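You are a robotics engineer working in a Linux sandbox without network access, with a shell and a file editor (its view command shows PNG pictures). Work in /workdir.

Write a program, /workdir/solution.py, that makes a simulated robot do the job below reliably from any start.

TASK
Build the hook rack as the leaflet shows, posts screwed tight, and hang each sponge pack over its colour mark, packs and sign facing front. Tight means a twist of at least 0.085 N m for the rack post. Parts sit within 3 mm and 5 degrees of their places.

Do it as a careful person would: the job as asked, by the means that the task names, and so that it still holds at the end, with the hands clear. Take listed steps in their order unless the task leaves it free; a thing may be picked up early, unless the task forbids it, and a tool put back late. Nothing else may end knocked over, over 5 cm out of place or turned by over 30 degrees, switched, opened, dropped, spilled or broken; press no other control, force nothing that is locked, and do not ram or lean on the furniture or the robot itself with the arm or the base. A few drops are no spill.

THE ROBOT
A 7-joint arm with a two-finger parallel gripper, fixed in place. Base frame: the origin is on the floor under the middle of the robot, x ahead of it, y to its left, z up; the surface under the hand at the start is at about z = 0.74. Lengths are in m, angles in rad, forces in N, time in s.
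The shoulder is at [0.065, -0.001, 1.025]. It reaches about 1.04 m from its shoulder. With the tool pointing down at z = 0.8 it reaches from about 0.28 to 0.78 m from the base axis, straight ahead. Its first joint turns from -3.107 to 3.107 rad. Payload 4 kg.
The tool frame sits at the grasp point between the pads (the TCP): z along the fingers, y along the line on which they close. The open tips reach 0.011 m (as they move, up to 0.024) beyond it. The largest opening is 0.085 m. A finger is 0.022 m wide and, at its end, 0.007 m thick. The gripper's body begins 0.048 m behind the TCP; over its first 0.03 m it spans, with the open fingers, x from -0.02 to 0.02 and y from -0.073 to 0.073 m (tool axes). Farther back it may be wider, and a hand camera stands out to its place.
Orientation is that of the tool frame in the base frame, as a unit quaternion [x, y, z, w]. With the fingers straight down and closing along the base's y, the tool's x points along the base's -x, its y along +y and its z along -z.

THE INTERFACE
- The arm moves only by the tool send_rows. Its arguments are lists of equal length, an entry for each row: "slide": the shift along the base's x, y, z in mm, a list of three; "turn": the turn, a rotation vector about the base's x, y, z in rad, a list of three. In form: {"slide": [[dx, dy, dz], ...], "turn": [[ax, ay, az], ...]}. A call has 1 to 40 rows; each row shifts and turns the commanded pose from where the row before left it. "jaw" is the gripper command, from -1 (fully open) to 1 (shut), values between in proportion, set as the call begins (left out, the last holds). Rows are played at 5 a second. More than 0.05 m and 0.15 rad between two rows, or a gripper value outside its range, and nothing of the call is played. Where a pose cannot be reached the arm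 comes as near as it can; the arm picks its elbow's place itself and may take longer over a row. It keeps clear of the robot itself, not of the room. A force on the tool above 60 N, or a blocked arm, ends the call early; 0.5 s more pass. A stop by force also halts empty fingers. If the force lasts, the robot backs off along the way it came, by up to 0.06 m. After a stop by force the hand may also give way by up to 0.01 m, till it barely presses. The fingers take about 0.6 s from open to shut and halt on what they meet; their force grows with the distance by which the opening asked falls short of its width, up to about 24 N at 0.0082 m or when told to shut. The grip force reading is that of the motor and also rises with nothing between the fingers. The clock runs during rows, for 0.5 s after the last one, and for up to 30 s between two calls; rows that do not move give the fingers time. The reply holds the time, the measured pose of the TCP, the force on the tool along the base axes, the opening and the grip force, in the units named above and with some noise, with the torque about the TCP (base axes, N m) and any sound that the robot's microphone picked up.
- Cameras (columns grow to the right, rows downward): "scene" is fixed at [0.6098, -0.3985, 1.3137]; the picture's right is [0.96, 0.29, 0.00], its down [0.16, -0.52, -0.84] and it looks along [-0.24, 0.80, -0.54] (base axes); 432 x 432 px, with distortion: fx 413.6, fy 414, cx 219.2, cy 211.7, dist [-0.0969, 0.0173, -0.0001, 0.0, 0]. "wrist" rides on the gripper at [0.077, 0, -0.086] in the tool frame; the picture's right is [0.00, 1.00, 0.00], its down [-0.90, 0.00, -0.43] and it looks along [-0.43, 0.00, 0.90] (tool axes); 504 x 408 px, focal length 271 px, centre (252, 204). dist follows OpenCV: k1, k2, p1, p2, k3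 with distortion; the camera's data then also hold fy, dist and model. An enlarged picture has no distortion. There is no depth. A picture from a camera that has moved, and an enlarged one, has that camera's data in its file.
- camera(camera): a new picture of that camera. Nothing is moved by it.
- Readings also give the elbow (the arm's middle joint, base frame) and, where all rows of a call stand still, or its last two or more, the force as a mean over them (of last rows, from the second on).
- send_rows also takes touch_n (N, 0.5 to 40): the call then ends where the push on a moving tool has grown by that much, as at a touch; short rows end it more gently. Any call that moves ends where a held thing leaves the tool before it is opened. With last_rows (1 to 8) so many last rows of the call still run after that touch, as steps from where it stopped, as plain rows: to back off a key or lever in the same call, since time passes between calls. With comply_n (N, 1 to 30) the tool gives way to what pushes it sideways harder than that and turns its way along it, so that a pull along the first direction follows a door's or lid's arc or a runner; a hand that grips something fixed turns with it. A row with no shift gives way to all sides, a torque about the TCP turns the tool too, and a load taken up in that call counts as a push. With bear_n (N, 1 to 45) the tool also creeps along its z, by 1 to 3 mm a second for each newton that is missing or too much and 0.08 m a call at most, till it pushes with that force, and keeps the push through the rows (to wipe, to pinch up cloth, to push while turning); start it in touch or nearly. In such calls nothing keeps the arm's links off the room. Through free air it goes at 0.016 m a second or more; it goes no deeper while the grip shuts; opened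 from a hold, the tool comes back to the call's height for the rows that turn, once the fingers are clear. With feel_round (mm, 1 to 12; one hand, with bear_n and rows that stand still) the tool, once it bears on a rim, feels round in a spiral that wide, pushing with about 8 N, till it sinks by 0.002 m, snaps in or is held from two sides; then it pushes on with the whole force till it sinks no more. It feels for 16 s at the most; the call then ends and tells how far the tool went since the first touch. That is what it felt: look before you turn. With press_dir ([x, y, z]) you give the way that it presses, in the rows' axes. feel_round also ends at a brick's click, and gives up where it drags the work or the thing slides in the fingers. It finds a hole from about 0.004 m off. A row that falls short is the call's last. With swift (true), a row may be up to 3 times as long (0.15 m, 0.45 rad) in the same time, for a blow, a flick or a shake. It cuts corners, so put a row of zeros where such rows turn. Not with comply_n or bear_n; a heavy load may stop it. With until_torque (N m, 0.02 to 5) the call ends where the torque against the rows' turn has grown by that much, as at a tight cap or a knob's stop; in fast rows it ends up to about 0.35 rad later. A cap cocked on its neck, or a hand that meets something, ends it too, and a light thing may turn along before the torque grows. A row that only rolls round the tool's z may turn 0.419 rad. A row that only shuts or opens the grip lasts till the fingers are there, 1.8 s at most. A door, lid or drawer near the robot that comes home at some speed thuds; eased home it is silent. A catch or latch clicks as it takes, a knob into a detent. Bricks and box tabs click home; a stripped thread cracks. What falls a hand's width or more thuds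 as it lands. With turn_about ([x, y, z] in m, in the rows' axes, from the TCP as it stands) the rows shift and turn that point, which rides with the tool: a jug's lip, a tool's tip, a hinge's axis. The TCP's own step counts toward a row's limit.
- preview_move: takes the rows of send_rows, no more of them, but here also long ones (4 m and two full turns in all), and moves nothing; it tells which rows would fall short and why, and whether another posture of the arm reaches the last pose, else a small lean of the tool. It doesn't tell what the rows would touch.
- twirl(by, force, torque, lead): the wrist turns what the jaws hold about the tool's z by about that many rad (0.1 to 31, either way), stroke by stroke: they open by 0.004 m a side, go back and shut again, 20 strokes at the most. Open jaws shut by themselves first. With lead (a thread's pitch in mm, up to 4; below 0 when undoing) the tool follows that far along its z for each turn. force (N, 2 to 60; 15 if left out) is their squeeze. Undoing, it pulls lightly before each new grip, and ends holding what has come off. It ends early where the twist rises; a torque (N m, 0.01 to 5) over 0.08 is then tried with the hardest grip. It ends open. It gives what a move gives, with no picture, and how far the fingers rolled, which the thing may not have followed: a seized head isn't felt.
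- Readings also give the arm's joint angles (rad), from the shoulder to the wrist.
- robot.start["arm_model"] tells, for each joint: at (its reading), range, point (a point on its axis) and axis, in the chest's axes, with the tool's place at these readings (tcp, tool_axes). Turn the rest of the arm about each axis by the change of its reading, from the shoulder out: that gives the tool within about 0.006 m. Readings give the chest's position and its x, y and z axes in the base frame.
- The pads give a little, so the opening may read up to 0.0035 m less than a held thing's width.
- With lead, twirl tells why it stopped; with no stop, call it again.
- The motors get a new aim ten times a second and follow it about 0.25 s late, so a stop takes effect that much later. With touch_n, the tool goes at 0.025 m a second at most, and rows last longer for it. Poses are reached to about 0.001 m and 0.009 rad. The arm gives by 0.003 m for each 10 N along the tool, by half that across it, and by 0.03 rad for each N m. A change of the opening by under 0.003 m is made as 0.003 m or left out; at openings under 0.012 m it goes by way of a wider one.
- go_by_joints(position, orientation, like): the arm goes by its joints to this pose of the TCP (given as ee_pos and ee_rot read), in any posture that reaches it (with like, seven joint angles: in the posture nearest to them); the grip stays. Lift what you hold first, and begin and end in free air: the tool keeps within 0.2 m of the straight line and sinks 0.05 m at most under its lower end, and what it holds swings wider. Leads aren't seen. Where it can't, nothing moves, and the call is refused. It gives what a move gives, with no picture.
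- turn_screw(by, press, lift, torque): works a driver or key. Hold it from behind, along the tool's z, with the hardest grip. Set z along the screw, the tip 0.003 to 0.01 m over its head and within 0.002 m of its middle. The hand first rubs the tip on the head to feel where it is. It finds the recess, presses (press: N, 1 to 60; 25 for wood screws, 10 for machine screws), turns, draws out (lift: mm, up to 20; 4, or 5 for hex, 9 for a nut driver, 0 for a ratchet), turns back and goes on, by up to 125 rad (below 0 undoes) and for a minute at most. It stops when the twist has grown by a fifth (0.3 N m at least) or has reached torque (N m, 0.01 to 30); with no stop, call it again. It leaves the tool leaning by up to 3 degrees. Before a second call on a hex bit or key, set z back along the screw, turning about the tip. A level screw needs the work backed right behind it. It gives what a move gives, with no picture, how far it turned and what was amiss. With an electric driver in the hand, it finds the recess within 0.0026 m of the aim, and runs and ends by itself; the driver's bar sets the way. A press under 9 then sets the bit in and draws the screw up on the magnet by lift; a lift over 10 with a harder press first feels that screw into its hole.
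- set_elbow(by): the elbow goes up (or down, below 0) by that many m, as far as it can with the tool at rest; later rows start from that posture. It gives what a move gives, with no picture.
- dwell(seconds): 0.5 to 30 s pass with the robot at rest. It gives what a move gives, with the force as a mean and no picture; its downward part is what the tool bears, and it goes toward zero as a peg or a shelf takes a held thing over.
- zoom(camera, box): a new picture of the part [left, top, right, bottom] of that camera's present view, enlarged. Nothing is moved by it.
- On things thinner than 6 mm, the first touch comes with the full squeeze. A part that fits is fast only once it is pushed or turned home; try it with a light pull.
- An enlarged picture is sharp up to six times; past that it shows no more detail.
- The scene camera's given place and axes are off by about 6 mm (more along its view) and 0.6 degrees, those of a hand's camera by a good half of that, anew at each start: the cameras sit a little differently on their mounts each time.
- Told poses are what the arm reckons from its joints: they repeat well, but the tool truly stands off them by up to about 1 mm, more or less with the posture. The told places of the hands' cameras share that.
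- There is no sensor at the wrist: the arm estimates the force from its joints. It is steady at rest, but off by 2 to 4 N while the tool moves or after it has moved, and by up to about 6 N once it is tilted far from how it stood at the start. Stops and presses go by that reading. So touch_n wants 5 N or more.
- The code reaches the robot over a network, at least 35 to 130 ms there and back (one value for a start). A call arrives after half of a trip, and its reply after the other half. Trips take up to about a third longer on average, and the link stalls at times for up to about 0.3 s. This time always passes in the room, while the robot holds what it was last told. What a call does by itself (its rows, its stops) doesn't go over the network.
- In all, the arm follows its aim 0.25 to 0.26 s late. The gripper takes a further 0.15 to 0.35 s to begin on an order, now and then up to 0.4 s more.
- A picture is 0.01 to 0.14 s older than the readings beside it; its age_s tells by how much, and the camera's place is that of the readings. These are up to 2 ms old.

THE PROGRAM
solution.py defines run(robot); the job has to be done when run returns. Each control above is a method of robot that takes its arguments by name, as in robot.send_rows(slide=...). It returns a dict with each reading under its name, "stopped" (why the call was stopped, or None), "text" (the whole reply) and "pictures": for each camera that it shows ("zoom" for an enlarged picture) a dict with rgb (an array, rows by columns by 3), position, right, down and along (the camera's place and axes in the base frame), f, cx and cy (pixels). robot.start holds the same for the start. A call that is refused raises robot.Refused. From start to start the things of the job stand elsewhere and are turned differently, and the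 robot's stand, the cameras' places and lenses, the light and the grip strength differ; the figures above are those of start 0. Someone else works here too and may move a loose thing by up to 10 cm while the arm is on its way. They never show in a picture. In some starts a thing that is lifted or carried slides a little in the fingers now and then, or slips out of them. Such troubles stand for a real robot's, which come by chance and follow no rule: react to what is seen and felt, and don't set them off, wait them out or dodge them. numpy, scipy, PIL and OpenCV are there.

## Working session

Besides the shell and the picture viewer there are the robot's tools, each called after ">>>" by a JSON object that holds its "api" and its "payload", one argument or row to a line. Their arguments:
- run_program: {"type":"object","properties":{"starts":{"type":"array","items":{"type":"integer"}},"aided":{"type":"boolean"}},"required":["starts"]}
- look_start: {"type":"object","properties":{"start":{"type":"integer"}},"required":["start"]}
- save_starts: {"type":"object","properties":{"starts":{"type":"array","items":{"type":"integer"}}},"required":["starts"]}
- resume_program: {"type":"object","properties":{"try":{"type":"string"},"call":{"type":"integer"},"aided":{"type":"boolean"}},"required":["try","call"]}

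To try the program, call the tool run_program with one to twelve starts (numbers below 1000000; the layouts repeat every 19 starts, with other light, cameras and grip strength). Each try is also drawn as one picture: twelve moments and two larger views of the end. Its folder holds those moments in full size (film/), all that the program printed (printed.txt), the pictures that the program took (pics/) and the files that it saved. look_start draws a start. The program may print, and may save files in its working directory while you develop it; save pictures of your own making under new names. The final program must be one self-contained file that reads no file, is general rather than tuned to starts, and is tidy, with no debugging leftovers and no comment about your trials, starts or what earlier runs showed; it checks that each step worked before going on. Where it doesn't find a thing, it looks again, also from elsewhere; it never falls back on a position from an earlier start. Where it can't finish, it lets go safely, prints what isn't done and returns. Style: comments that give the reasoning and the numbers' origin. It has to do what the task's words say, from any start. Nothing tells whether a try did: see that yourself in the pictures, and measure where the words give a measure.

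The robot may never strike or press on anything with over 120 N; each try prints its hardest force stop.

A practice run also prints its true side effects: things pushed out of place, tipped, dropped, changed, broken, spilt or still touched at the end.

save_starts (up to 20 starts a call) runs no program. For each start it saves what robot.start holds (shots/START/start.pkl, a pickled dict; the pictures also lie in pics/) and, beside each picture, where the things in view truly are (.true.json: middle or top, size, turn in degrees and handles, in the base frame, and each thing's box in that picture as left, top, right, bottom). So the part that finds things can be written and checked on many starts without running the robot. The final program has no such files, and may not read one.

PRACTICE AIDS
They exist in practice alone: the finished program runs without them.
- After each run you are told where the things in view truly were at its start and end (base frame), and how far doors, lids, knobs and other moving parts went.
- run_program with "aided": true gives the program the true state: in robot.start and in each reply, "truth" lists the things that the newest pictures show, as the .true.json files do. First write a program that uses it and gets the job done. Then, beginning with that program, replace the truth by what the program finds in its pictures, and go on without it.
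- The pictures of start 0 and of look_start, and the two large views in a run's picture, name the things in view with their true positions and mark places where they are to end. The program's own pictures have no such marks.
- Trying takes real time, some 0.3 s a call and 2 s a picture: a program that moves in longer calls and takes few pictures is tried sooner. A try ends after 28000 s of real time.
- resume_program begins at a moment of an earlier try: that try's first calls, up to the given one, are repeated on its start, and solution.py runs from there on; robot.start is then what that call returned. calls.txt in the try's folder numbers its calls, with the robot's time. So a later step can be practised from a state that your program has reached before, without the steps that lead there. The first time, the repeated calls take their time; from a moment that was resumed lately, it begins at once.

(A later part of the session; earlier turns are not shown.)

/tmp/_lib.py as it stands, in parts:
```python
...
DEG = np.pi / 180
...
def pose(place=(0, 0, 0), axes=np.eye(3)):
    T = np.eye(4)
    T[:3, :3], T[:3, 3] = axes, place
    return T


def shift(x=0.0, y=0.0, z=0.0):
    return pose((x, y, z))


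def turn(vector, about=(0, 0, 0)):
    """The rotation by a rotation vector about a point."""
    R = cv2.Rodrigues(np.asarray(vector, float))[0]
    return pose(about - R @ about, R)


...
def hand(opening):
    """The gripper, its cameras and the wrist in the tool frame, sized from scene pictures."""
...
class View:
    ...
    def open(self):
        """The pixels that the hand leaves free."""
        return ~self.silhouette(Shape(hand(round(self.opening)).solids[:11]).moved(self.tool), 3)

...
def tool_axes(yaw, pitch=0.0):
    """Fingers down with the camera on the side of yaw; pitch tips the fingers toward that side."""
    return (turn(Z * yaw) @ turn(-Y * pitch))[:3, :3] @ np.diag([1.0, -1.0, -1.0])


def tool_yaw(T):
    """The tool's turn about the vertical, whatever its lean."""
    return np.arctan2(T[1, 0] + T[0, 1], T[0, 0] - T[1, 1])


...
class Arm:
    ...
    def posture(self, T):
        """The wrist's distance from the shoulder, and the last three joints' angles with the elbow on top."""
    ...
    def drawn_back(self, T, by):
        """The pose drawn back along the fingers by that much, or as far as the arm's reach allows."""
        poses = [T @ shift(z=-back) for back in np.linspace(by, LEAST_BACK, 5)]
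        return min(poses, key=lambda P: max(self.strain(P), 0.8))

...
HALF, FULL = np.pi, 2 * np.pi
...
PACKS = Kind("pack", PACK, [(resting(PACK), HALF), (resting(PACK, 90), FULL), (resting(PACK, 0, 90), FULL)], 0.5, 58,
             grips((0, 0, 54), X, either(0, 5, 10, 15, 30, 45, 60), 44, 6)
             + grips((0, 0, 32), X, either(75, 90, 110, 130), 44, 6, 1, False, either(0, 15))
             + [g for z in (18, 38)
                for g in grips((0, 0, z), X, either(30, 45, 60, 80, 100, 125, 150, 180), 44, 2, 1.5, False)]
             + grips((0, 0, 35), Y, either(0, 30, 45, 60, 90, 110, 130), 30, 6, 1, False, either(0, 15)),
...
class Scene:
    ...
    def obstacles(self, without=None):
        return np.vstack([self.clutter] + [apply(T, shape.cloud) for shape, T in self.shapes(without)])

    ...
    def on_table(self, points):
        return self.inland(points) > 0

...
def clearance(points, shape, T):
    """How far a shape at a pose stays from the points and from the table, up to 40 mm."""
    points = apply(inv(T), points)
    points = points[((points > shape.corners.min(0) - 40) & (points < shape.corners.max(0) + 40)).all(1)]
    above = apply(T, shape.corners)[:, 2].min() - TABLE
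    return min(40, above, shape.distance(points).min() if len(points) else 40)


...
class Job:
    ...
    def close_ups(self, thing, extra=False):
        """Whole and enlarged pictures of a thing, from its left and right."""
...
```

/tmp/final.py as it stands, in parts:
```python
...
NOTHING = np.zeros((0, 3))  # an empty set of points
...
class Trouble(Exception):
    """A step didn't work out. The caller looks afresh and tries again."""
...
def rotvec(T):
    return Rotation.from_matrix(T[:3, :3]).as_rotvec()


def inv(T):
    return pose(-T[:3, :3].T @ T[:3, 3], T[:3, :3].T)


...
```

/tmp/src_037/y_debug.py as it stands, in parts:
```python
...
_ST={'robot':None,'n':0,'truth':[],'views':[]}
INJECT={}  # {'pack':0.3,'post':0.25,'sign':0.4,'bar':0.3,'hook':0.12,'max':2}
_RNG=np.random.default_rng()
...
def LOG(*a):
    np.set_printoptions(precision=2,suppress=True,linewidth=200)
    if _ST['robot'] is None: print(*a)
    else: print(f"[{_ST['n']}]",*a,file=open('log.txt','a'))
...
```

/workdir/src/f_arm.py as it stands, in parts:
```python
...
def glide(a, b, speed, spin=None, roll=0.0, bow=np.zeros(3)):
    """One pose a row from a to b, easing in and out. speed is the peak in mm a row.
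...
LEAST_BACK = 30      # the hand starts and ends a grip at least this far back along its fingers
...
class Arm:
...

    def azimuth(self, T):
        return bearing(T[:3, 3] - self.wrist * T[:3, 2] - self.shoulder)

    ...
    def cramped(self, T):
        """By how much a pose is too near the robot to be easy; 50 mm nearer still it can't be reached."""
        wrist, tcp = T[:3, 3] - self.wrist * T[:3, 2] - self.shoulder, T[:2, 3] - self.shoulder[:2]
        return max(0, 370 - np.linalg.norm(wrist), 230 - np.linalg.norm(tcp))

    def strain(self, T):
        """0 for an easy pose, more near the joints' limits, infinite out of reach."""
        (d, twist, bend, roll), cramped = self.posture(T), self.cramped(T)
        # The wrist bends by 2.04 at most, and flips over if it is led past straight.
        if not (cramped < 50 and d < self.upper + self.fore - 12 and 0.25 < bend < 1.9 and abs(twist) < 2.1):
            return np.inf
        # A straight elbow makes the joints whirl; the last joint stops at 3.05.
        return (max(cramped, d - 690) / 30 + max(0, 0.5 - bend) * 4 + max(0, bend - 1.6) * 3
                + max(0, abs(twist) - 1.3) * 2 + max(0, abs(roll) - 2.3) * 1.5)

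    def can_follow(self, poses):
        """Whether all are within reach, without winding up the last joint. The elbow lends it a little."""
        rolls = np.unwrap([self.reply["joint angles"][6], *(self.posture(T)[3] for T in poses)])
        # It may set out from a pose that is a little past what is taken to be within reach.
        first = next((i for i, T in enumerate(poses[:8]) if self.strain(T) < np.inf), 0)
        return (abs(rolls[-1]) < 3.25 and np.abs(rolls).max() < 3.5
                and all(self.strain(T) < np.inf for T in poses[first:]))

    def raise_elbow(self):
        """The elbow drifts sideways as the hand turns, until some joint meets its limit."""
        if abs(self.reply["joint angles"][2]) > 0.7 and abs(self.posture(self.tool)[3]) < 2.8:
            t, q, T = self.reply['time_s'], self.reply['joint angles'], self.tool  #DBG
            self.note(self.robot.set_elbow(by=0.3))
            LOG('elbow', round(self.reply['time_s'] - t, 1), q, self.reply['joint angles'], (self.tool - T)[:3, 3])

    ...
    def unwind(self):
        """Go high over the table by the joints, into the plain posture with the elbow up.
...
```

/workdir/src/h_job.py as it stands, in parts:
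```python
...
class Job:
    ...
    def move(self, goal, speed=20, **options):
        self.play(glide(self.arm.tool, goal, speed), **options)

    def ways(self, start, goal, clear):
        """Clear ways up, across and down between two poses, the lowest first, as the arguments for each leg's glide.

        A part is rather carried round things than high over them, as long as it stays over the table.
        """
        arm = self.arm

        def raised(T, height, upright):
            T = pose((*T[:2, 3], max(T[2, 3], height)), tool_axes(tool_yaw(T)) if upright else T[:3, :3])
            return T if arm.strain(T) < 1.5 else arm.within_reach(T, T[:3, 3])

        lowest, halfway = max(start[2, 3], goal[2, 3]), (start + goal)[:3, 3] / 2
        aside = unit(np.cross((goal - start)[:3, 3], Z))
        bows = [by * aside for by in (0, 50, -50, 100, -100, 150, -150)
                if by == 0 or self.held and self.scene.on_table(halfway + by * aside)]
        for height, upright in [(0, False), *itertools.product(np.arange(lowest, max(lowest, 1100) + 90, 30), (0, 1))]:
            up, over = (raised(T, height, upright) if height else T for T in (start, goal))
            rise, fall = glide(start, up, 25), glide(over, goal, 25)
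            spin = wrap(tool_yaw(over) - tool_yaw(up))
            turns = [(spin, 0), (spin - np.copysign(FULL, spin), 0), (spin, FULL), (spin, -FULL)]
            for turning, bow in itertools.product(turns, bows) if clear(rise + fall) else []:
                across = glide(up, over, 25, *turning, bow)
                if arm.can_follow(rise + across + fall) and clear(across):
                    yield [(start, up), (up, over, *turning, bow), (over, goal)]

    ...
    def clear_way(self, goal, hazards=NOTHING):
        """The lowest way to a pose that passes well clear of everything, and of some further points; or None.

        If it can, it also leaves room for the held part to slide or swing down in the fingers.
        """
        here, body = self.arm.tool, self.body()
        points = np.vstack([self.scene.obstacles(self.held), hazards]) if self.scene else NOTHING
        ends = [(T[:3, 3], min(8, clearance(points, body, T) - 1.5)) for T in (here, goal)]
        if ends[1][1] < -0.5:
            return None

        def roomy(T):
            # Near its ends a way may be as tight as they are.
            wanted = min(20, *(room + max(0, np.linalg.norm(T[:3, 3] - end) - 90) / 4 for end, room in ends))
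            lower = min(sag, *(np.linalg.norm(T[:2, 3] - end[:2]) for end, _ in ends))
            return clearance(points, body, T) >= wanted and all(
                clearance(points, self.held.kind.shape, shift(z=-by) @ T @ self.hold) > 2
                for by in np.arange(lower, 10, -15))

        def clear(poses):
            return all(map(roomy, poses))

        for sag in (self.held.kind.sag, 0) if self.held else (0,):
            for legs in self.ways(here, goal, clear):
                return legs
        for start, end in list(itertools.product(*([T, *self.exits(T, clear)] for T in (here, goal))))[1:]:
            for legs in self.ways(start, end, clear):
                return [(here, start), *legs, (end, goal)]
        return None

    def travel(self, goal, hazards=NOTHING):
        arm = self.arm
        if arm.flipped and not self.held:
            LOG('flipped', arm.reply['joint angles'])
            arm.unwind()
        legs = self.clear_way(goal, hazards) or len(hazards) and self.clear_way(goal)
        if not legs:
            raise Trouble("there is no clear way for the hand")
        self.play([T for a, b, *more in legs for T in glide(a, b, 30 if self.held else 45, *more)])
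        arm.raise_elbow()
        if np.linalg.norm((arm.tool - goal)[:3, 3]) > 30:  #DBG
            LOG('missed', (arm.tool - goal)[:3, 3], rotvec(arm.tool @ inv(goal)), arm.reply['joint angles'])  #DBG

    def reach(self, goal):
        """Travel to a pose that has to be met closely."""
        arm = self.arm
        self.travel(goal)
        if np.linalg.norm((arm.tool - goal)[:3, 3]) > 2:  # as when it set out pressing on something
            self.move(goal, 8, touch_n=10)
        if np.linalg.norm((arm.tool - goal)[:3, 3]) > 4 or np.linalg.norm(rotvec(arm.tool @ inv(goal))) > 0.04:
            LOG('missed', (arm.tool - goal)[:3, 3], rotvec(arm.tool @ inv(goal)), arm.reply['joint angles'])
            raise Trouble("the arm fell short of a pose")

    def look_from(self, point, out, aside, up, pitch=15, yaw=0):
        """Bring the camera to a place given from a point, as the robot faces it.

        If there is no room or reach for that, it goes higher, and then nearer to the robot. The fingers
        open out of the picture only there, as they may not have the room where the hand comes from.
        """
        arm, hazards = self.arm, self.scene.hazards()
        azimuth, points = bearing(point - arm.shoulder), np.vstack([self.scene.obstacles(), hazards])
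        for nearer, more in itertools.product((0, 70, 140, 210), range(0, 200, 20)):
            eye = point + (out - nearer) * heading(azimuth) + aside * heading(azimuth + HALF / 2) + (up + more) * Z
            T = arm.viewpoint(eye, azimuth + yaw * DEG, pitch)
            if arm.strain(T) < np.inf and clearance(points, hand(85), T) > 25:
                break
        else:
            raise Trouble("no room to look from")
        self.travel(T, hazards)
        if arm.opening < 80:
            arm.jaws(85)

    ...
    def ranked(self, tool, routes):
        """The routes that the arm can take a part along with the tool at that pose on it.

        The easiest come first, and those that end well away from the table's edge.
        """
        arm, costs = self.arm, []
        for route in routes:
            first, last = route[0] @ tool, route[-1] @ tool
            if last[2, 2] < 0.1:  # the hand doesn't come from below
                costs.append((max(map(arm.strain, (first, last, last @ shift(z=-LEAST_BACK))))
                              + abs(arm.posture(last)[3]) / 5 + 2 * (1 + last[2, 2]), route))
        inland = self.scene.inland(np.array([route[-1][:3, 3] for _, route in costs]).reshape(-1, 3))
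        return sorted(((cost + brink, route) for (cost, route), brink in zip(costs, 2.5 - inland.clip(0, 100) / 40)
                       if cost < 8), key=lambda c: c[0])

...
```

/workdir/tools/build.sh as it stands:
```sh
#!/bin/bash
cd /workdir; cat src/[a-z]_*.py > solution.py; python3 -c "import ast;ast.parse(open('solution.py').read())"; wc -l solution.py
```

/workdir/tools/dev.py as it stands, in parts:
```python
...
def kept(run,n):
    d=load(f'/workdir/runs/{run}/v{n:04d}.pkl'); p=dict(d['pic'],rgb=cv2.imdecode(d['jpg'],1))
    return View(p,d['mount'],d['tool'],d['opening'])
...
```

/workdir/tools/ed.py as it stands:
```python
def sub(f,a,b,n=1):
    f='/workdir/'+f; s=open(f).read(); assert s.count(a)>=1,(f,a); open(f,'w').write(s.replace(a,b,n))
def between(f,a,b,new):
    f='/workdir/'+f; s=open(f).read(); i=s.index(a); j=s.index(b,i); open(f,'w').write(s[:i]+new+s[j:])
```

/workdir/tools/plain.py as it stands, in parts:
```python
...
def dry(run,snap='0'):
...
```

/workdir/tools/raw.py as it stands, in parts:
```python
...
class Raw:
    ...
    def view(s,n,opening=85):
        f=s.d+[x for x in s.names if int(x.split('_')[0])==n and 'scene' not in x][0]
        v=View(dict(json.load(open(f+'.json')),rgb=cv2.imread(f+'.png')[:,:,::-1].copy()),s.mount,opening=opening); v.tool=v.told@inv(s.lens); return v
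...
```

```bash
cd /workdir && awk 'NR>=50 && NR<=90 {printf "%s@%s:%s ",$1,$2,substr($4,1,4)}' runs/039_start115/calls.txt; echo; python3 - <<'E'
exec(open('/workdir/tools/raw.py').read())
r=Raw('039_start115',(542,308,126))
for n in r.names:
    k=int(n.split('_')[0])
    if 52<=k<=88:
        v=r.view(k); print(k,v.tool[:3,3].round(),round(tool_yaw(v.tool)/DEG),v.tool[:3,2].round(2),end=' | ')
E
sed -n 1,14p runs/045_start115/log.txt | cut -c1-250
```

```text
50@75.2:send 51@75.3:zoom 52@75.4:zoom 53@75.5:zoom 54@75.6:zoom 55@78.8:send 56@78.9:zoom 57@79.0:zoom 58@79.1:zoom 59@79.2:zoom 60@82.8:send 61@84.1:set_ 62@84.2:zoom 63@84.3:zoom 64@84.4:zoom 65@84.5:zoom 66@109.6:send 67@109.7:came 68@109.8:zoom 69@112.6:send 70@112.7:came 71@112.8:zoom 72@116.1:send 73@118.8:send 74@118.9:zoom 75@121.0:send 76@121.1:zoom 77@123.3:send 78@124.5:send 79@126.8:send 80@126.8:zoom 81@130.6:send 82@130.7:zoom 83@133.0:send 84@133.1:zoom 85@133.4:came 86@136.7:send 87@198.2:twir 88@249.8:twir 89@250.6:send 90@254.6:send 
cal [-1.83  1.89  4.73] [541.53 308.19 739.5 ] yaw 126.44 z[ 0. -0.  1.] 0.8821161176530846
52 [ 519.  294. 1034.] 33 [ 0.26  0.17 -0.95] | 53 [ 519.  294. 1034.] 33 [ 0.26  0.17 -0.95] | 56 [ 670.   58. 1034.] 33 [ 0.26  0.17 -0.95] | 57 [ 670.   58. 1034.] 33 [ 0.26  0.17 -0.95] | 58 [ 670.   58. 1034.] 33 [ 0.26  0.17 -0.95] | 59 [ 670.   58. 1034.] 33 [ 0.26  0.17 -0.95] | 61 [ 485.  -36. 1033.] 33 [ 0.29  0.18 -0.94] | 62 [ 485.  -36. 1033.] 33 [ 0.29  0.18 -0.94] | 63 [ 485.  -36. 1032.] 33 [ 0.29  0.18 -0.94] | 64 [ 486.  -36. 1032.] 33 [ 0.29  0.18 -0.94] | 67 [ 337.  177. 1036.] 33 [ 0.22  0.15 -0.96] | 68 [ 338.  177. 1036.] 33 [ 0.22  0.15 -0.96] | 69 [ 338.  177. 1036.] 33 [ 0.22  0.15 -0.96] | 70 [ 338.  177. 1036.] 33 [ 0.22  0.15 -0.96] | 74 [ 206.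  402. 1033.] 33 [ 0.29  0.19 -0.94] | 75 [ 206.  401. 1033.] 33 [ 0.29  0.19 -0.94] | 76 [ 206.  401. 1033.] 33 [ 0.29  0.19 -0.94] | 77 [ 206.  401. 1033.] 33 [ 0.29  0.19 -0.94] | 80 [585. 254. 935.] 17 [ 0.25  0.08 -0.97] | 81 [585. 254. 935.] 17 [ 0.25  0.08 -0.97] | 83 [638.  82. 936.] 17 [ 0.25  0.08 -0.96] | 84 [638.  82. 936.] 17 [ 0.25  0.08 -0.96] | 88 [719. 200. 901.] 11 [ 0.01  0.   -1.  ] | [21] elbow 1.7 [-0.188, 0.976, -0.77, 0.974, 0.007, 1.401, 1.641] [-0.026, 0.883, -0.312, 0.984, -0.358, 1.44, 1.847] [0.1 1.1 0.4]
[31] elbow 1.8 [1.342, 0.939, 0.785, 1.011, 0.002, 1.4, -1.63] [1.173, 0.871, 0.344, 0.997, 0.34, 1.435, -1.831] [ 0.2 -0.1  0.2]
[34] mount [-2.69  1.66  4.27] [-1.78 -0.45 -3.77] [541.6 308.1 739.7] yaw 126.4 z[ 0. -0.  1.] 0.8976428781017476
[61] elbow 1.5 [0.635, 0.255, -0.946, 1.785, 0.562, 1.072, -1.215] [0.874, 0.19, -0.623, 1.792, 0.447, 1.023, -1.108] [ 0.  -0.1  0.1]
[65] stock sign431,227,766:0.76 bar367,169,749:0.74 pack236,345,785:0.71 pack308,377,785:0.70 pack325,466,785:0.70 post719,200,819:0.65 post774,133,749:0.46 holder616,21,760:0.61 hook567,18,770:0.56 hook650,-15,771:0.56 hook609,1,770:0.54
[65] SNAP 0 0 time 84.2
[71] close post [719.  200.2 739.6] yaw 41.2 z[0. 0. 1.] 0.54 [-0.09 -0.03 -0.58]
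[71] plan post True 0.73 (14, 30, array([ 0.,  0., -1.]), array([704.21,   0.  ,   1.44,  -0.1 ]), array([581.36,  -0.  ,   1.06,   0.03]))
[74] hover 15 [719.2 200.3 739.5] yaw -78.8 z[0. 0. 1.] 0.54
[76] hover 0 [718.9 200.1 739.5] yaw -78.8 z[0. 0. 1.] 0.55
[78] closed 14.0 39.5 [-0.6 -0.6  0.8]
[80] hold [-0.08 -0.17 -1.51] [-0.44 -0.41  0.01] 0.62
[82] hold [-0.12 -0.29 -1.19] [-0.4  -0.44  0.  ] 0.53
[84] hold [-0.15 -0.11 -1.01] [-0.36 -0.39 -0.  ] 0.49
```

```bash
cd /workdir && awk 'NR>=88 {d=$2-p; c=substr($4,1,1); if($4=="set_elbow")c="E"; if(c=="s") printf " %.0f",d; else printf "%s",c; if(NR%50==0) printf " [%d]\n",NR} {p=$2}' runs/039_start115/calls.txt; echo; python3 - <<'E'
exec(open('/workdir/tools/raw.py').read())
r=Raw('039_start115',(542,308,126))
for n in r.names:
    k=int(n.split('_')[0])
    if 110<=k<=175:
        v=r.view(k); print(k,v.tool[:3,3].round(),round(tool_yaw(v.tool)/DEG),v.tool[:3,2].round(1),end=' | ')
E
```

```text
t 1 4 7 2cz 3cz 5cz [100]
 3cz 11 3z 2z 2 1 2z 12 9 8z 2z 4 2 2 6 8 11E 2cz 4 5 6Ecz 3cz 3 2z 4z 2 1 2z 5z 2z [150]
c 3tt 1 4 6 2cz 3cz 4cz 4cz 5 4z 2z 2 1 2z 5z 3zc 6z 2z 2 3 5 2cz 3cz 3cz 8 [200]
cz 3cz 4 3z 2z 2 1 2z 8z 2zc 5z 1 3 6 2cz 3cz 5cz 3cz 3 3z 2z 2 1 2z 9z 2zc [250]
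 5z 1 3 6 1cz 3cz 5cz 3cz 3 3z 2z 2 1 2z 9z 2zc 5z 1 3 6 2cz 3cz 4cz 3cz 4z [300]
 2 3z 3z 2 1 2z 14 2z 2zc 8z 1 2 9 1cz 3cz 5cz 3cz 3 7Ez 3z 2 1 2z 8z 2zc 8z 1 [350]
 3 2 1cz 3cz 5cz 3cz 3 8z 3z 2 1 2z 11z 2zc 8z 1 3 3 1cz 3cz 5cz 3cz 6cz 3c [400]
z 2cz 6 5z 3z 2 1 2zz 9zz 2zzc 5zz 2zz 2 3 6 2cz 3cz 3cz 6 5 6 1 2 1 1 4 6 2z [450]
 2z 2z
cal [-1.83  1.89  4.73] [541.53 308.19 739.5 ] yaw 126.44 z[ 0. -0.  1.] 0.8821161176530846
112 [512.  64. 947.] 19 [ 0.2  0.1 -1. ] | 113 [512.  64. 947.] 19 [ 0.2  0.1 -1. ] | 115 [452. 234. 947.] 20 [ 0.2  0.1 -1. ] | 116 [452. 234. 947.] 20 [ 0.2  0.1 -1. ] | 118 [648. 200. 885.] 11 [ 0.3  0.  -1. ] | 119 [648. 200. 885.] 11 [ 0.3  0.  -1. ] | 121 [681.  24. 865.] 11 [ 0.3  0.1 -1. ] | 122 [681.  24. 865.] 11 [ 0.3  0.1 -1. ] | 126 [770. 143. 800.] 39 [ 0.1 -0.2 -1. ] | 128 [771. 140. 785.] 39 [ 0.1 -0.2 -1. ] | 132 [773. 138. 801.] 39 [ 0.1 -0.2 -1. ] | 137 [386. 212. 891.] 90 [ 0.  1. -0.] | 140 [385. 211. 843.] 89 [-0.  1. -0.] | 150 [415. 123. 857.] -49 [ 0.5  0.1 -0.8] | 151 [415. 123. 857.] -49 [ 0.5  0.1 -0.8] | 157 [423. 123. 937.] 36 [ 0.2  0.2 -1. ] | 158 [422. 123. 937.] 36 [ 0.2  0.2 -1. ] | 160 [295. 302. 937.] 36 [ 0.2  0.2 -1. ] | 161 [295. 302. 937.] 36 [ 0.2  0.2 -1. ] | 164 [387. 231. 936.] 36 [-0.  0. -1.] | 167 [386. 231. 875.] 36 [-0.  0. -1.] | 171 [386. 232. 890.] 36 [ 0.  0. -1.] | 173 [439. 388. 938.] 51 [ 0.  0. -1.] | 175 [439. 388. 894.] 52 [ 0.  0. -1.] | 
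```

```bash
cd /workdir && cat > /tmp/w4.py <<'E'
exec(open('/workdir/tools/plain.py').read())
job=dry('045_start257','6_1'); sc=job.scene; a=job.arm
t=min((x for x in sc.loose if x.kind is PACKS),key=lambda x:x.pose[2,2]); t.pose=pose((373,177,740))@turn(Z*HALF)
a.tool=a.drawn_back(shift(z=-25)@kept('045_start257',393).tool,58); a.opening=52
a.reply['joint angles'][6]=a.posture(a.tool)[3]; print(a.tool[:3,3],a.tool[:3,2],np.array(a.posture(a.tool)))
def play(poses,rest=2,**o):
    for T in poses[::max(1,len(poses)//14)]+poses[-1:]: print(T[:3,3].round(),T[:3,2],np.array(a.posture(T)))
    raise SystemExit
a.play=play
job.close_ups(t)
E
python3 /tmp/w4.py; sed -n '393,403p' runs/045_start257/calls.txt | tr '\n' ';'; grep -h "missed\|flipped" runs/03[5-9]*/log.txt runs/04*/log.txt | cut -c1-150
```

```text
[373.72 132.93 783.18] [ 0.    0.98 -0.18] [403.39  -1.1    1.33  -3.01]
[374. 133. 793.] [ 0.    0.98 -0.18] [398.74  -1.09   1.33  -3.02]
[ 374.  133. 1022.] [ 0.    0.98 -0.18] [361.04  -1.04   1.58   2.82]
[ 375.  132. 1022.] [ 0.02  0.98 -0.2 ] [358.35  -1.05   1.56   2.91]
[ 379.  129. 1022.] [ 0.07  0.97 -0.25] [351.16  -1.06   1.51  -3.11]
[ 385.  125. 1022.] [ 0.14  0.94 -0.32] [341.33  -1.09   1.44  -2.72]
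[ 392.  120. 1022.] [ 0.22  0.88 -0.42] [331.57  -1.11   1.34  -2.25]
[ 401.  114. 1022.] [ 0.29  0.8  -0.52] [325.28  -1.12   1.22  -1.75]
[ 410.  108. 1022.] [ 0.35  0.69 -0.63] [325.87  -1.09   1.07  -1.26]
[ 420.  101. 1022.] [ 0.38  0.57 -0.72] [335.33  -0.99   0.92  -0.84]
[ 429.   94. 1022.] [ 0.39  0.45 -0.8 ] [353.11  -0.79   0.8   -0.51]
[ 438.   89. 1022.] [ 0.36  0.34 -0.87] [376.28  -0.55   0.76  -0.26]
[ 445.   83. 1022.] [ 0.32  0.25 -0.92] [400.64  -0.34   0.79  -0.02]
[ 451.   79. 1022.] [ 0.27  0.18 -0.94] [421.99  -0.21   0.86   0.22]
[ 455.   77. 1022.] [ 0.24  0.14 -0.96] [436.77  -0.15   0.91   0.4 ]
[ 457.   76. 1022.] [ 0.23  0.13 -0.97] [442.21  -0.13   0.93   0.47]
[457.  76. 902.] [ 0.23  0.13 -0.97] [372.78  -0.21   0.52   0.57]
393 997.1 s zoom;394 1001.2 s send_rows;395 1002.4 s send_rows;396 1004.5 s send_rows;397 1007.3 s send_rows;398 1015.8 s send_rows;399 1021.5 s send_rows;400 1025.6 s set_elbow;401 1027.0 s send_rows;402 1027.0 s camera;403 1027.1 s zoom;[19] flipped [-2.138, -0.222, -2.269, 1.674, -0.295, 0.953, 0.311]
[18] flipped [-2.238, -0.216, -2.304, 1.672, -0.278, 0.955, 0.293]
[400] missed [-23.43  15.96 -34.91] [ 0.54 -0.24 -1.62] [0.981, 0.361, 0.576, 2.522, -0.667, -0.239, -1.012]
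[403] flipped [0.981, 0.361, 0.576, 2.522, -0.665, -0.237, -1.014]
```

```bash
cd /workdir && python3 - <<'E'
exec(open('/workdir/tools/ed.py').read())
between('src/f_arm.py','    def can_follow(self, poses):','    def raise_elbow(self):','''    def can_follow(self, poses, lent):
        """Whether all are within reach, without winding up the last joint by more than the elbow has lent it."""
        rolls = np.abs(np.unwrap([self.reply["joint angles"][6], *(self.posture(T)[3] for T in poses)]))
        # It may set out from a pose that is a little past what is taken to be within reach.
        first = next((i for i, T in enumerate(poses[:8]) if self.strain(T) < np.inf), 0)
        return (rolls[-1] < 3.25 and rolls.max() <= max(3.1 + lent, rolls[-1])
                and all(self.strain(T) < np.inf for T in poses[first:]))

''')
sub('src/h_job.py','def ways(self, start, goal, clear):','def ways(self, start, goal, clear, lent=0.4):')
sub('src/h_job.py','arm.can_follow(rise + across + fall)','arm.can_follow(rise + across + fall, lent)')
sub('src/h_job.py','''        for sag in (self.held.kind.sag, 0) if self.held else (0,):
            for legs in self.ways(here, goal, clear):
''','''        for lent, sag in itertools.product((0, 0.4), (self.held.kind.sag, 0) if self.held else (0,)):
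            for legs in self.ways(here, goal, clear, lent):
''')
between('src/h_job.py','    def travel(self, goal','    def look_from(','''    def travel(self, goal, hazards=NOTHING):
        """Go to a pose by a clear way. An empty arm whose joints have got stuck on it unwinds and goes again."""
        arm = self.arm
        for again in (False, True):
            if (again or arm.flipped) and not self.held:
                LOG('flipped', arm.reply['joint angles'])
                arm.unwind()
            legs = self.clear_way(goal, hazards) or len(hazards) and self.clear_way(goal)
            if not legs:
                raise Trouble("there is no clear way for the hand")
            self.play([T for a, b, *more in legs for T in glide(a, b, 30 if self.held else 45, *more)])
            arm.raise_elbow()
            if self.held or arm.at(goal, 30, 0.3):
                return
            LOG('missed', (arm.tool - goal)[:3, 3], rotvec(arm.tool @ inv(goal)), arm.reply['joint angles'])

    def reach(self, goal):
        """Travel to a pose that has to be met closely."""
        arm = self.arm
        self.travel(goal)
        if not arm.at(goal, 2, 0.04):  # as when it set out pressing on something
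            self.move(goal, 8, touch_n=10)
        if not arm.at(goal, 4, 0.04):
            LOG('missed', (arm.tool - goal)[:3, 3], rotvec(arm.tool @ inv(goal)), arm.reply['joint angles'])
            raise Trouble("the arm fell short of a pose")

''')
sub('src/f_arm.py','''    def azimuth(self, T):
''','''    def at(self, T, distance, angle):
        return np.linalg.norm((self.tool - T)[:3, 3]) < distance and np.linalg.norm(rotvec(self.tool @ inv(T))) < angle

    def azimuth(self, T):
''')
E
python3 /tmp/w4.py; sed -i "s/^INJECT={}/INJECT={'pack':0.35,'post':0.2,'sign':0.3,'bar':0.2,'hook':0.12,'max':2}/" src/y_debug.py; bash tools/build.sh; python3 tools/final.py /tmp/final.py
```

```text
[373.72 132.93 783.18] [ 0.    0.98 -0.18] [403.39  -1.1    1.33  -3.01]
[374. 133. 793.] [ 0.    0.98 -0.18] [398.74  -1.09   1.33  -3.02]
[ 374.  133. 1022.] [ 0.    0.98 -0.18] [361.04  -1.04   1.58   2.82]
[ 375.  132. 1022.] [ 0.02  0.98 -0.2 ] [358.35  -1.05   1.56   2.91]
[ 379.  129. 1022.] [ 0.07  0.97 -0.25] [351.16  -1.06   1.51  -3.11]
[ 385.  125. 1022.] [ 0.14  0.94 -0.32] [341.33  -1.09   1.44  -2.72]
[ 392.  120. 1022.] [ 0.22  0.88 -0.42] [331.57  -1.11   1.34  -2.25]
[ 401.  114. 1022.] [ 0.29  0.8  -0.52] [325.28  -1.12   1.22  -1.75]
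[ 410.  108. 1022.] [ 0.35  0.69 -0.63] [325.87  -1.09   1.07  -1.26]
[ 420.  101. 1022.] [ 0.38  0.57 -0.72] [335.33  -0.99   0.92  -0.84]
[ 429.   94. 1022.] [ 0.39  0.45 -0.8 ] [353.11  -0.79   0.8   -0.51]
[ 438.   89. 1022.] [ 0.36  0.34 -0.87] [376.28  -0.55   0.76  -0.26]
[ 445.   83. 1022.] [ 0.32  0.25 -0.92] [400.64  -0.34   0.79  -0.02]
[ 451.   79. 1022.] [ 0.27  0.18 -0.94] [421.99  -0.21   0.86   0.22]
[ 455.   77. 1022.] [ 0.24  0.14 -0.96] [436.77  -0.15   0.91   0.4 ]
[ 457.   76. 1022.] [ 0.23  0.13 -0.97] [442.21  -0.13   0.93   0.47]
[457.  76. 902.] [ 0.23  0.13 -0.97] [372.78  -0.21   0.52   0.57]
2504 solution.py
LEFT 370 def open(self):
UNUSED local explain bare
UNDEFINED build trouble
2372 lines
```

```bash
cd /workdir && python3 - <<'E'
exec(open('/workdir/tools/ed.py').read())
sub('src/h_job.py','''        A part is rather carried round things than high over them, as long as it stays over the table.
''','''        A part is rather carried round things than high over them, as long as it stays over the table.
        The empty hand goes round only where it has to right itself, which takes room near the robot.
''')
sub('src/h_job.py','''        bows = [by * aside for by in (0, 50, -50, 100, -100, 150, -150)
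                if by == 0 or self.held and self.scene.on_table(halfway + by * aside)]
''','''        bowed = self.held or self.surveyed and max(start[2, 2], goal[2, 2]) > -0.7
        bows = [by * aside for by in (0, 50, -50, 100, -100, 150, -150)
                if by == 0 or bowed and self.scene.on_table(halfway + by * aside)]
''')
E
python3 /tmp/w4.py | awk 'NR%2==1'
```

```text
[373.72 132.93 783.18] [ 0.    0.98 -0.18] [403.39  -1.1    1.33  -3.01]
[374. 133. 962.] [ 0.    0.98 -0.18] [357.23  -1.05   1.49   2.98]
[398. 153. 962.] [ 0.08  0.96 -0.27] [343.76  -1.17   1.39  -2.85]
[438. 181. 962.] [ 0.24  0.86 -0.45] [324.81  -1.39   1.14  -1.95]
[470. 188. 962.] [ 0.36  0.66 -0.66] [328.55  -1.44   0.76  -0.96]
[480. 162. 962.] [ 0.38  0.42 -0.83] [358.77  -0.91   0.49  -0.4 ]
[470. 115. 962.] [ 0.31  0.22 -0.93] [388.8   -0.33   0.59   0.02]
[458.  79. 962.] [ 0.23  0.13 -0.96] [403.42  -0.16   0.72   0.47]
[457.  76. 902.] [ 0.23  0.13 -0.97] [372.78  -0.21   0.52   0.57]
```

```bash
cd /workdir && python3 - <<'E'
exec(open('/workdir/tools/ed.py').read())
sub('src/h_job.py','''        The empty hand goes round only where it has to right itself, which takes room near the robot.
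''','')
sub('src/h_job.py','''        bowed = self.held or self.surveyed and max(start[2, 2], goal[2, 2]) > -0.7
''','')
sub('src/h_job.py','if by == 0 or bowed and','if by == 0 or self.held and')
sub('src/f_arm.py','''    def strain(self, T):
        """0 for an easy pose, more near the joints' limits, infinite out of reach."""''','''    def strain(self, T, most_cramped=50):
        """0 for an easy pose, more near the joints' limits, infinite out of reach."""''')
sub('src/f_arm.py','if not (cramped < 50 and d < self.upper + self.fore - 12 and 0.25 < bend < 1.9 and abs(twist) < 2.1):','if cramped > most_cramped or d > self.upper + self.fore - 12 or not 0.25 < bend < 1.9 or abs(twist) > 2.1:')
sub('src/f_arm.py','''to be easy; 50 mm nearer still it can't be reached."""''','''to be easy; some 100 mm nearer still it can't be reached."""''')
sub('src/f_arm.py','and all(self.strain(T) < np.inf for T in poses[first:]))','and all(self.strain(T, 75) < np.inf for T in poses[first:]))')
E
python3 /tmp/w4.py | awk 'NR%2==1'
```

```text
[373.72 132.93 783.18] [ 0.    0.98 -0.18] [403.39  -1.1    1.33  -3.01]
[374. 133. 992.] [ 0.    0.98 -0.18] [357.95  -1.04   1.53   2.9 ]
[380. 129. 992.] [ 0.08  0.96 -0.26] [344.58  -1.07   1.46  -2.97]
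[394. 119. 992.] [ 0.23  0.87 -0.43] [319.66  -1.14   1.27  -2.07]
[412. 107. 992.] [ 0.36  0.68 -0.64] [309.66  -1.15   0.99  -1.06]
[431.  94. 992.] [ 0.38  0.43 -0.82] [335.89  -0.85   0.71  -0.35]
[446.  83. 992.] [ 0.31  0.23 -0.92] [383.65  -0.35   0.7    0.07]
[456.  76. 992.] [ 0.24  0.14 -0.96] [418.6   -0.15   0.82   0.44]
[457.  76. 902.] [ 0.23  0.13 -0.97] [372.78  -0.21   0.52   0.57]
```

```bash
cd /workdir && cat > /tmp/w5.py <<'E'
exec(open('/tmp/w4.py').read().split('def play')[0])
pts=sc.obstacles()
for h in (900,990,1080):
    up=pose((*a.tool[:2,3],h),tool_axes(tool_yaw(a.tool))); print(h,a.strain(up))
    P=glide(a.tool,up,25)
    for T in P[::3]: print('  ',T[:3,3].round(),np.array(a.posture(T)),round(a.strain(T,75),1),round(clearance(pts,hand(52),T)))
E
python3 /tmp/w5.py
```

```text
[373.72 132.93 783.18] [ 0.    0.98 -0.18] [403.39  -1.1    1.33  -3.01]
900 0.0
   [374. 133. 785.] [399.8   -1.1    1.31  -3.01] 1.1 6
   [374. 133. 804.] [359.84  -1.14   1.13  -3.1 ] 1.5 9
   [374. 133. 836.] [325.68  -1.1    0.85   2.83] 2.3 22
   [374. 133. 870.] [341.97  -0.62   0.65   2.01] 0.9 36
   [374. 133. 894.] [377.8   -0.09   0.75   1.3 ] 0.0 40
990 0.0
   [374. 133. 786.] [399.29  -1.1    1.31  -3.01] 1.1 7
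   [374. 133. 819.] [356.02  -1.13   1.15  -3.13] 1.7 15
   [374. 133. 876.] [332.36  -1.     0.92   2.68] 1.8 40
   [374. 133. 936.] [373.26  -0.48   0.86   1.82] 0.0 40
   [374. 133. 980.] [424.99  -0.07   1.04   1.27] 0.0 40
1080 0.0
   [374. 133. 786.] [400.15  -1.1    1.32  -3.01] 1.1 6
   [374. 133. 821.] [363.95  -1.12   1.2   -3.11] 1.4 15
   [374. 133. 883.] [336.54  -1.04   1.05   2.82] 1.9 40
   [374. 133. 956.] [368.51  -0.7    1.     2.15] 0.0 40
   [ 374.  133. 1024.] [435.87  -0.29   1.14   1.52] 0.0 40
   [ 374.  133. 1070.] [487.68  -0.05   1.34   1.22] 0.0 40
```

```bash
cd /workdir && python3 - <<'E'
exec(open('/workdir/tools/ed.py').read())
sub('src/f_arm.py','def strain(self, T, most_cramped=50):','def strain(self, T):')
sub('src/f_arm.py','if cramped > most_cramped or','if cramped > 50 or')
sub('src/f_arm.py','''some 100 mm nearer still''','''50 mm nearer still''')
sub('src/f_arm.py','self.strain(T, 75)','self.strain(T)')
sub('src/h_job.py','''                costs.append((max(map(arm.strain, (first, last, last @ shift(z=-LEAST_BACK))))
                              + abs(arm.posture(last)[3]) / 5 + 2 * (1 + last[2, 2]), route))
''','''                # A leaning hand rolls as it rises, so it needs room at the last joint.
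                roll, lean = abs(arm.posture(last)[3]), 1 + last[2, 2]
                costs.append((max(map(arm.strain, (first, last, last @ shift(z=-LEAST_BACK))))
                              + roll / 5 + lean * (2 + 4 * max(0, roll - 2.5)), route))
''')
E
bash tools/build.sh; export OMP_NUM_THREADS=1 OPENBLAS_NUM_THREADS=1; (timeout 570 python3 tools/plain.py 2 4 6 8 10 12 14 16 18 > /tmp/p1.txt 2>&1) & timeout 570 python3 tools/plain.py 1 3 5 7 9 11 13 15 17 > /tmp/p2.txt 2>&1; wait; cat /tmp/p1.txt /tmp/p2.txt | tr '\n' ';'
```

```text
2506 solution.py
2 po30>0   44s;4   20s;6 po11>94 po44>0 po11>94 po44>0   117s;8 po4>94 po44>0 po4>0   49s;10 po30>0   17s;12 po30>0 po10>95 po55>0   55s;14 po30>0 po30>0   25s;16 po10>96 po56>0   47s;18 po30>0 ho17>4   19s;0>0 ho4 ho4 ho0>4 ho0>4 ho4>4 ho4 ho4 ho0>4 ho0>4 ho4>4 there is no way to grip t|there is no way to grip t|there is no way to grip t| FAIL 385s;1 po15>0   32s;3   20s;5 po30>0   25s;7   19s;9 po30>0   28s;11 po4>94 po34>0 po24>0   75s;13 po30>0 po4>0   29s;15 po30>0   18s;17 po30>0 po34>0 ho29>88 ho43>4   42s;
```

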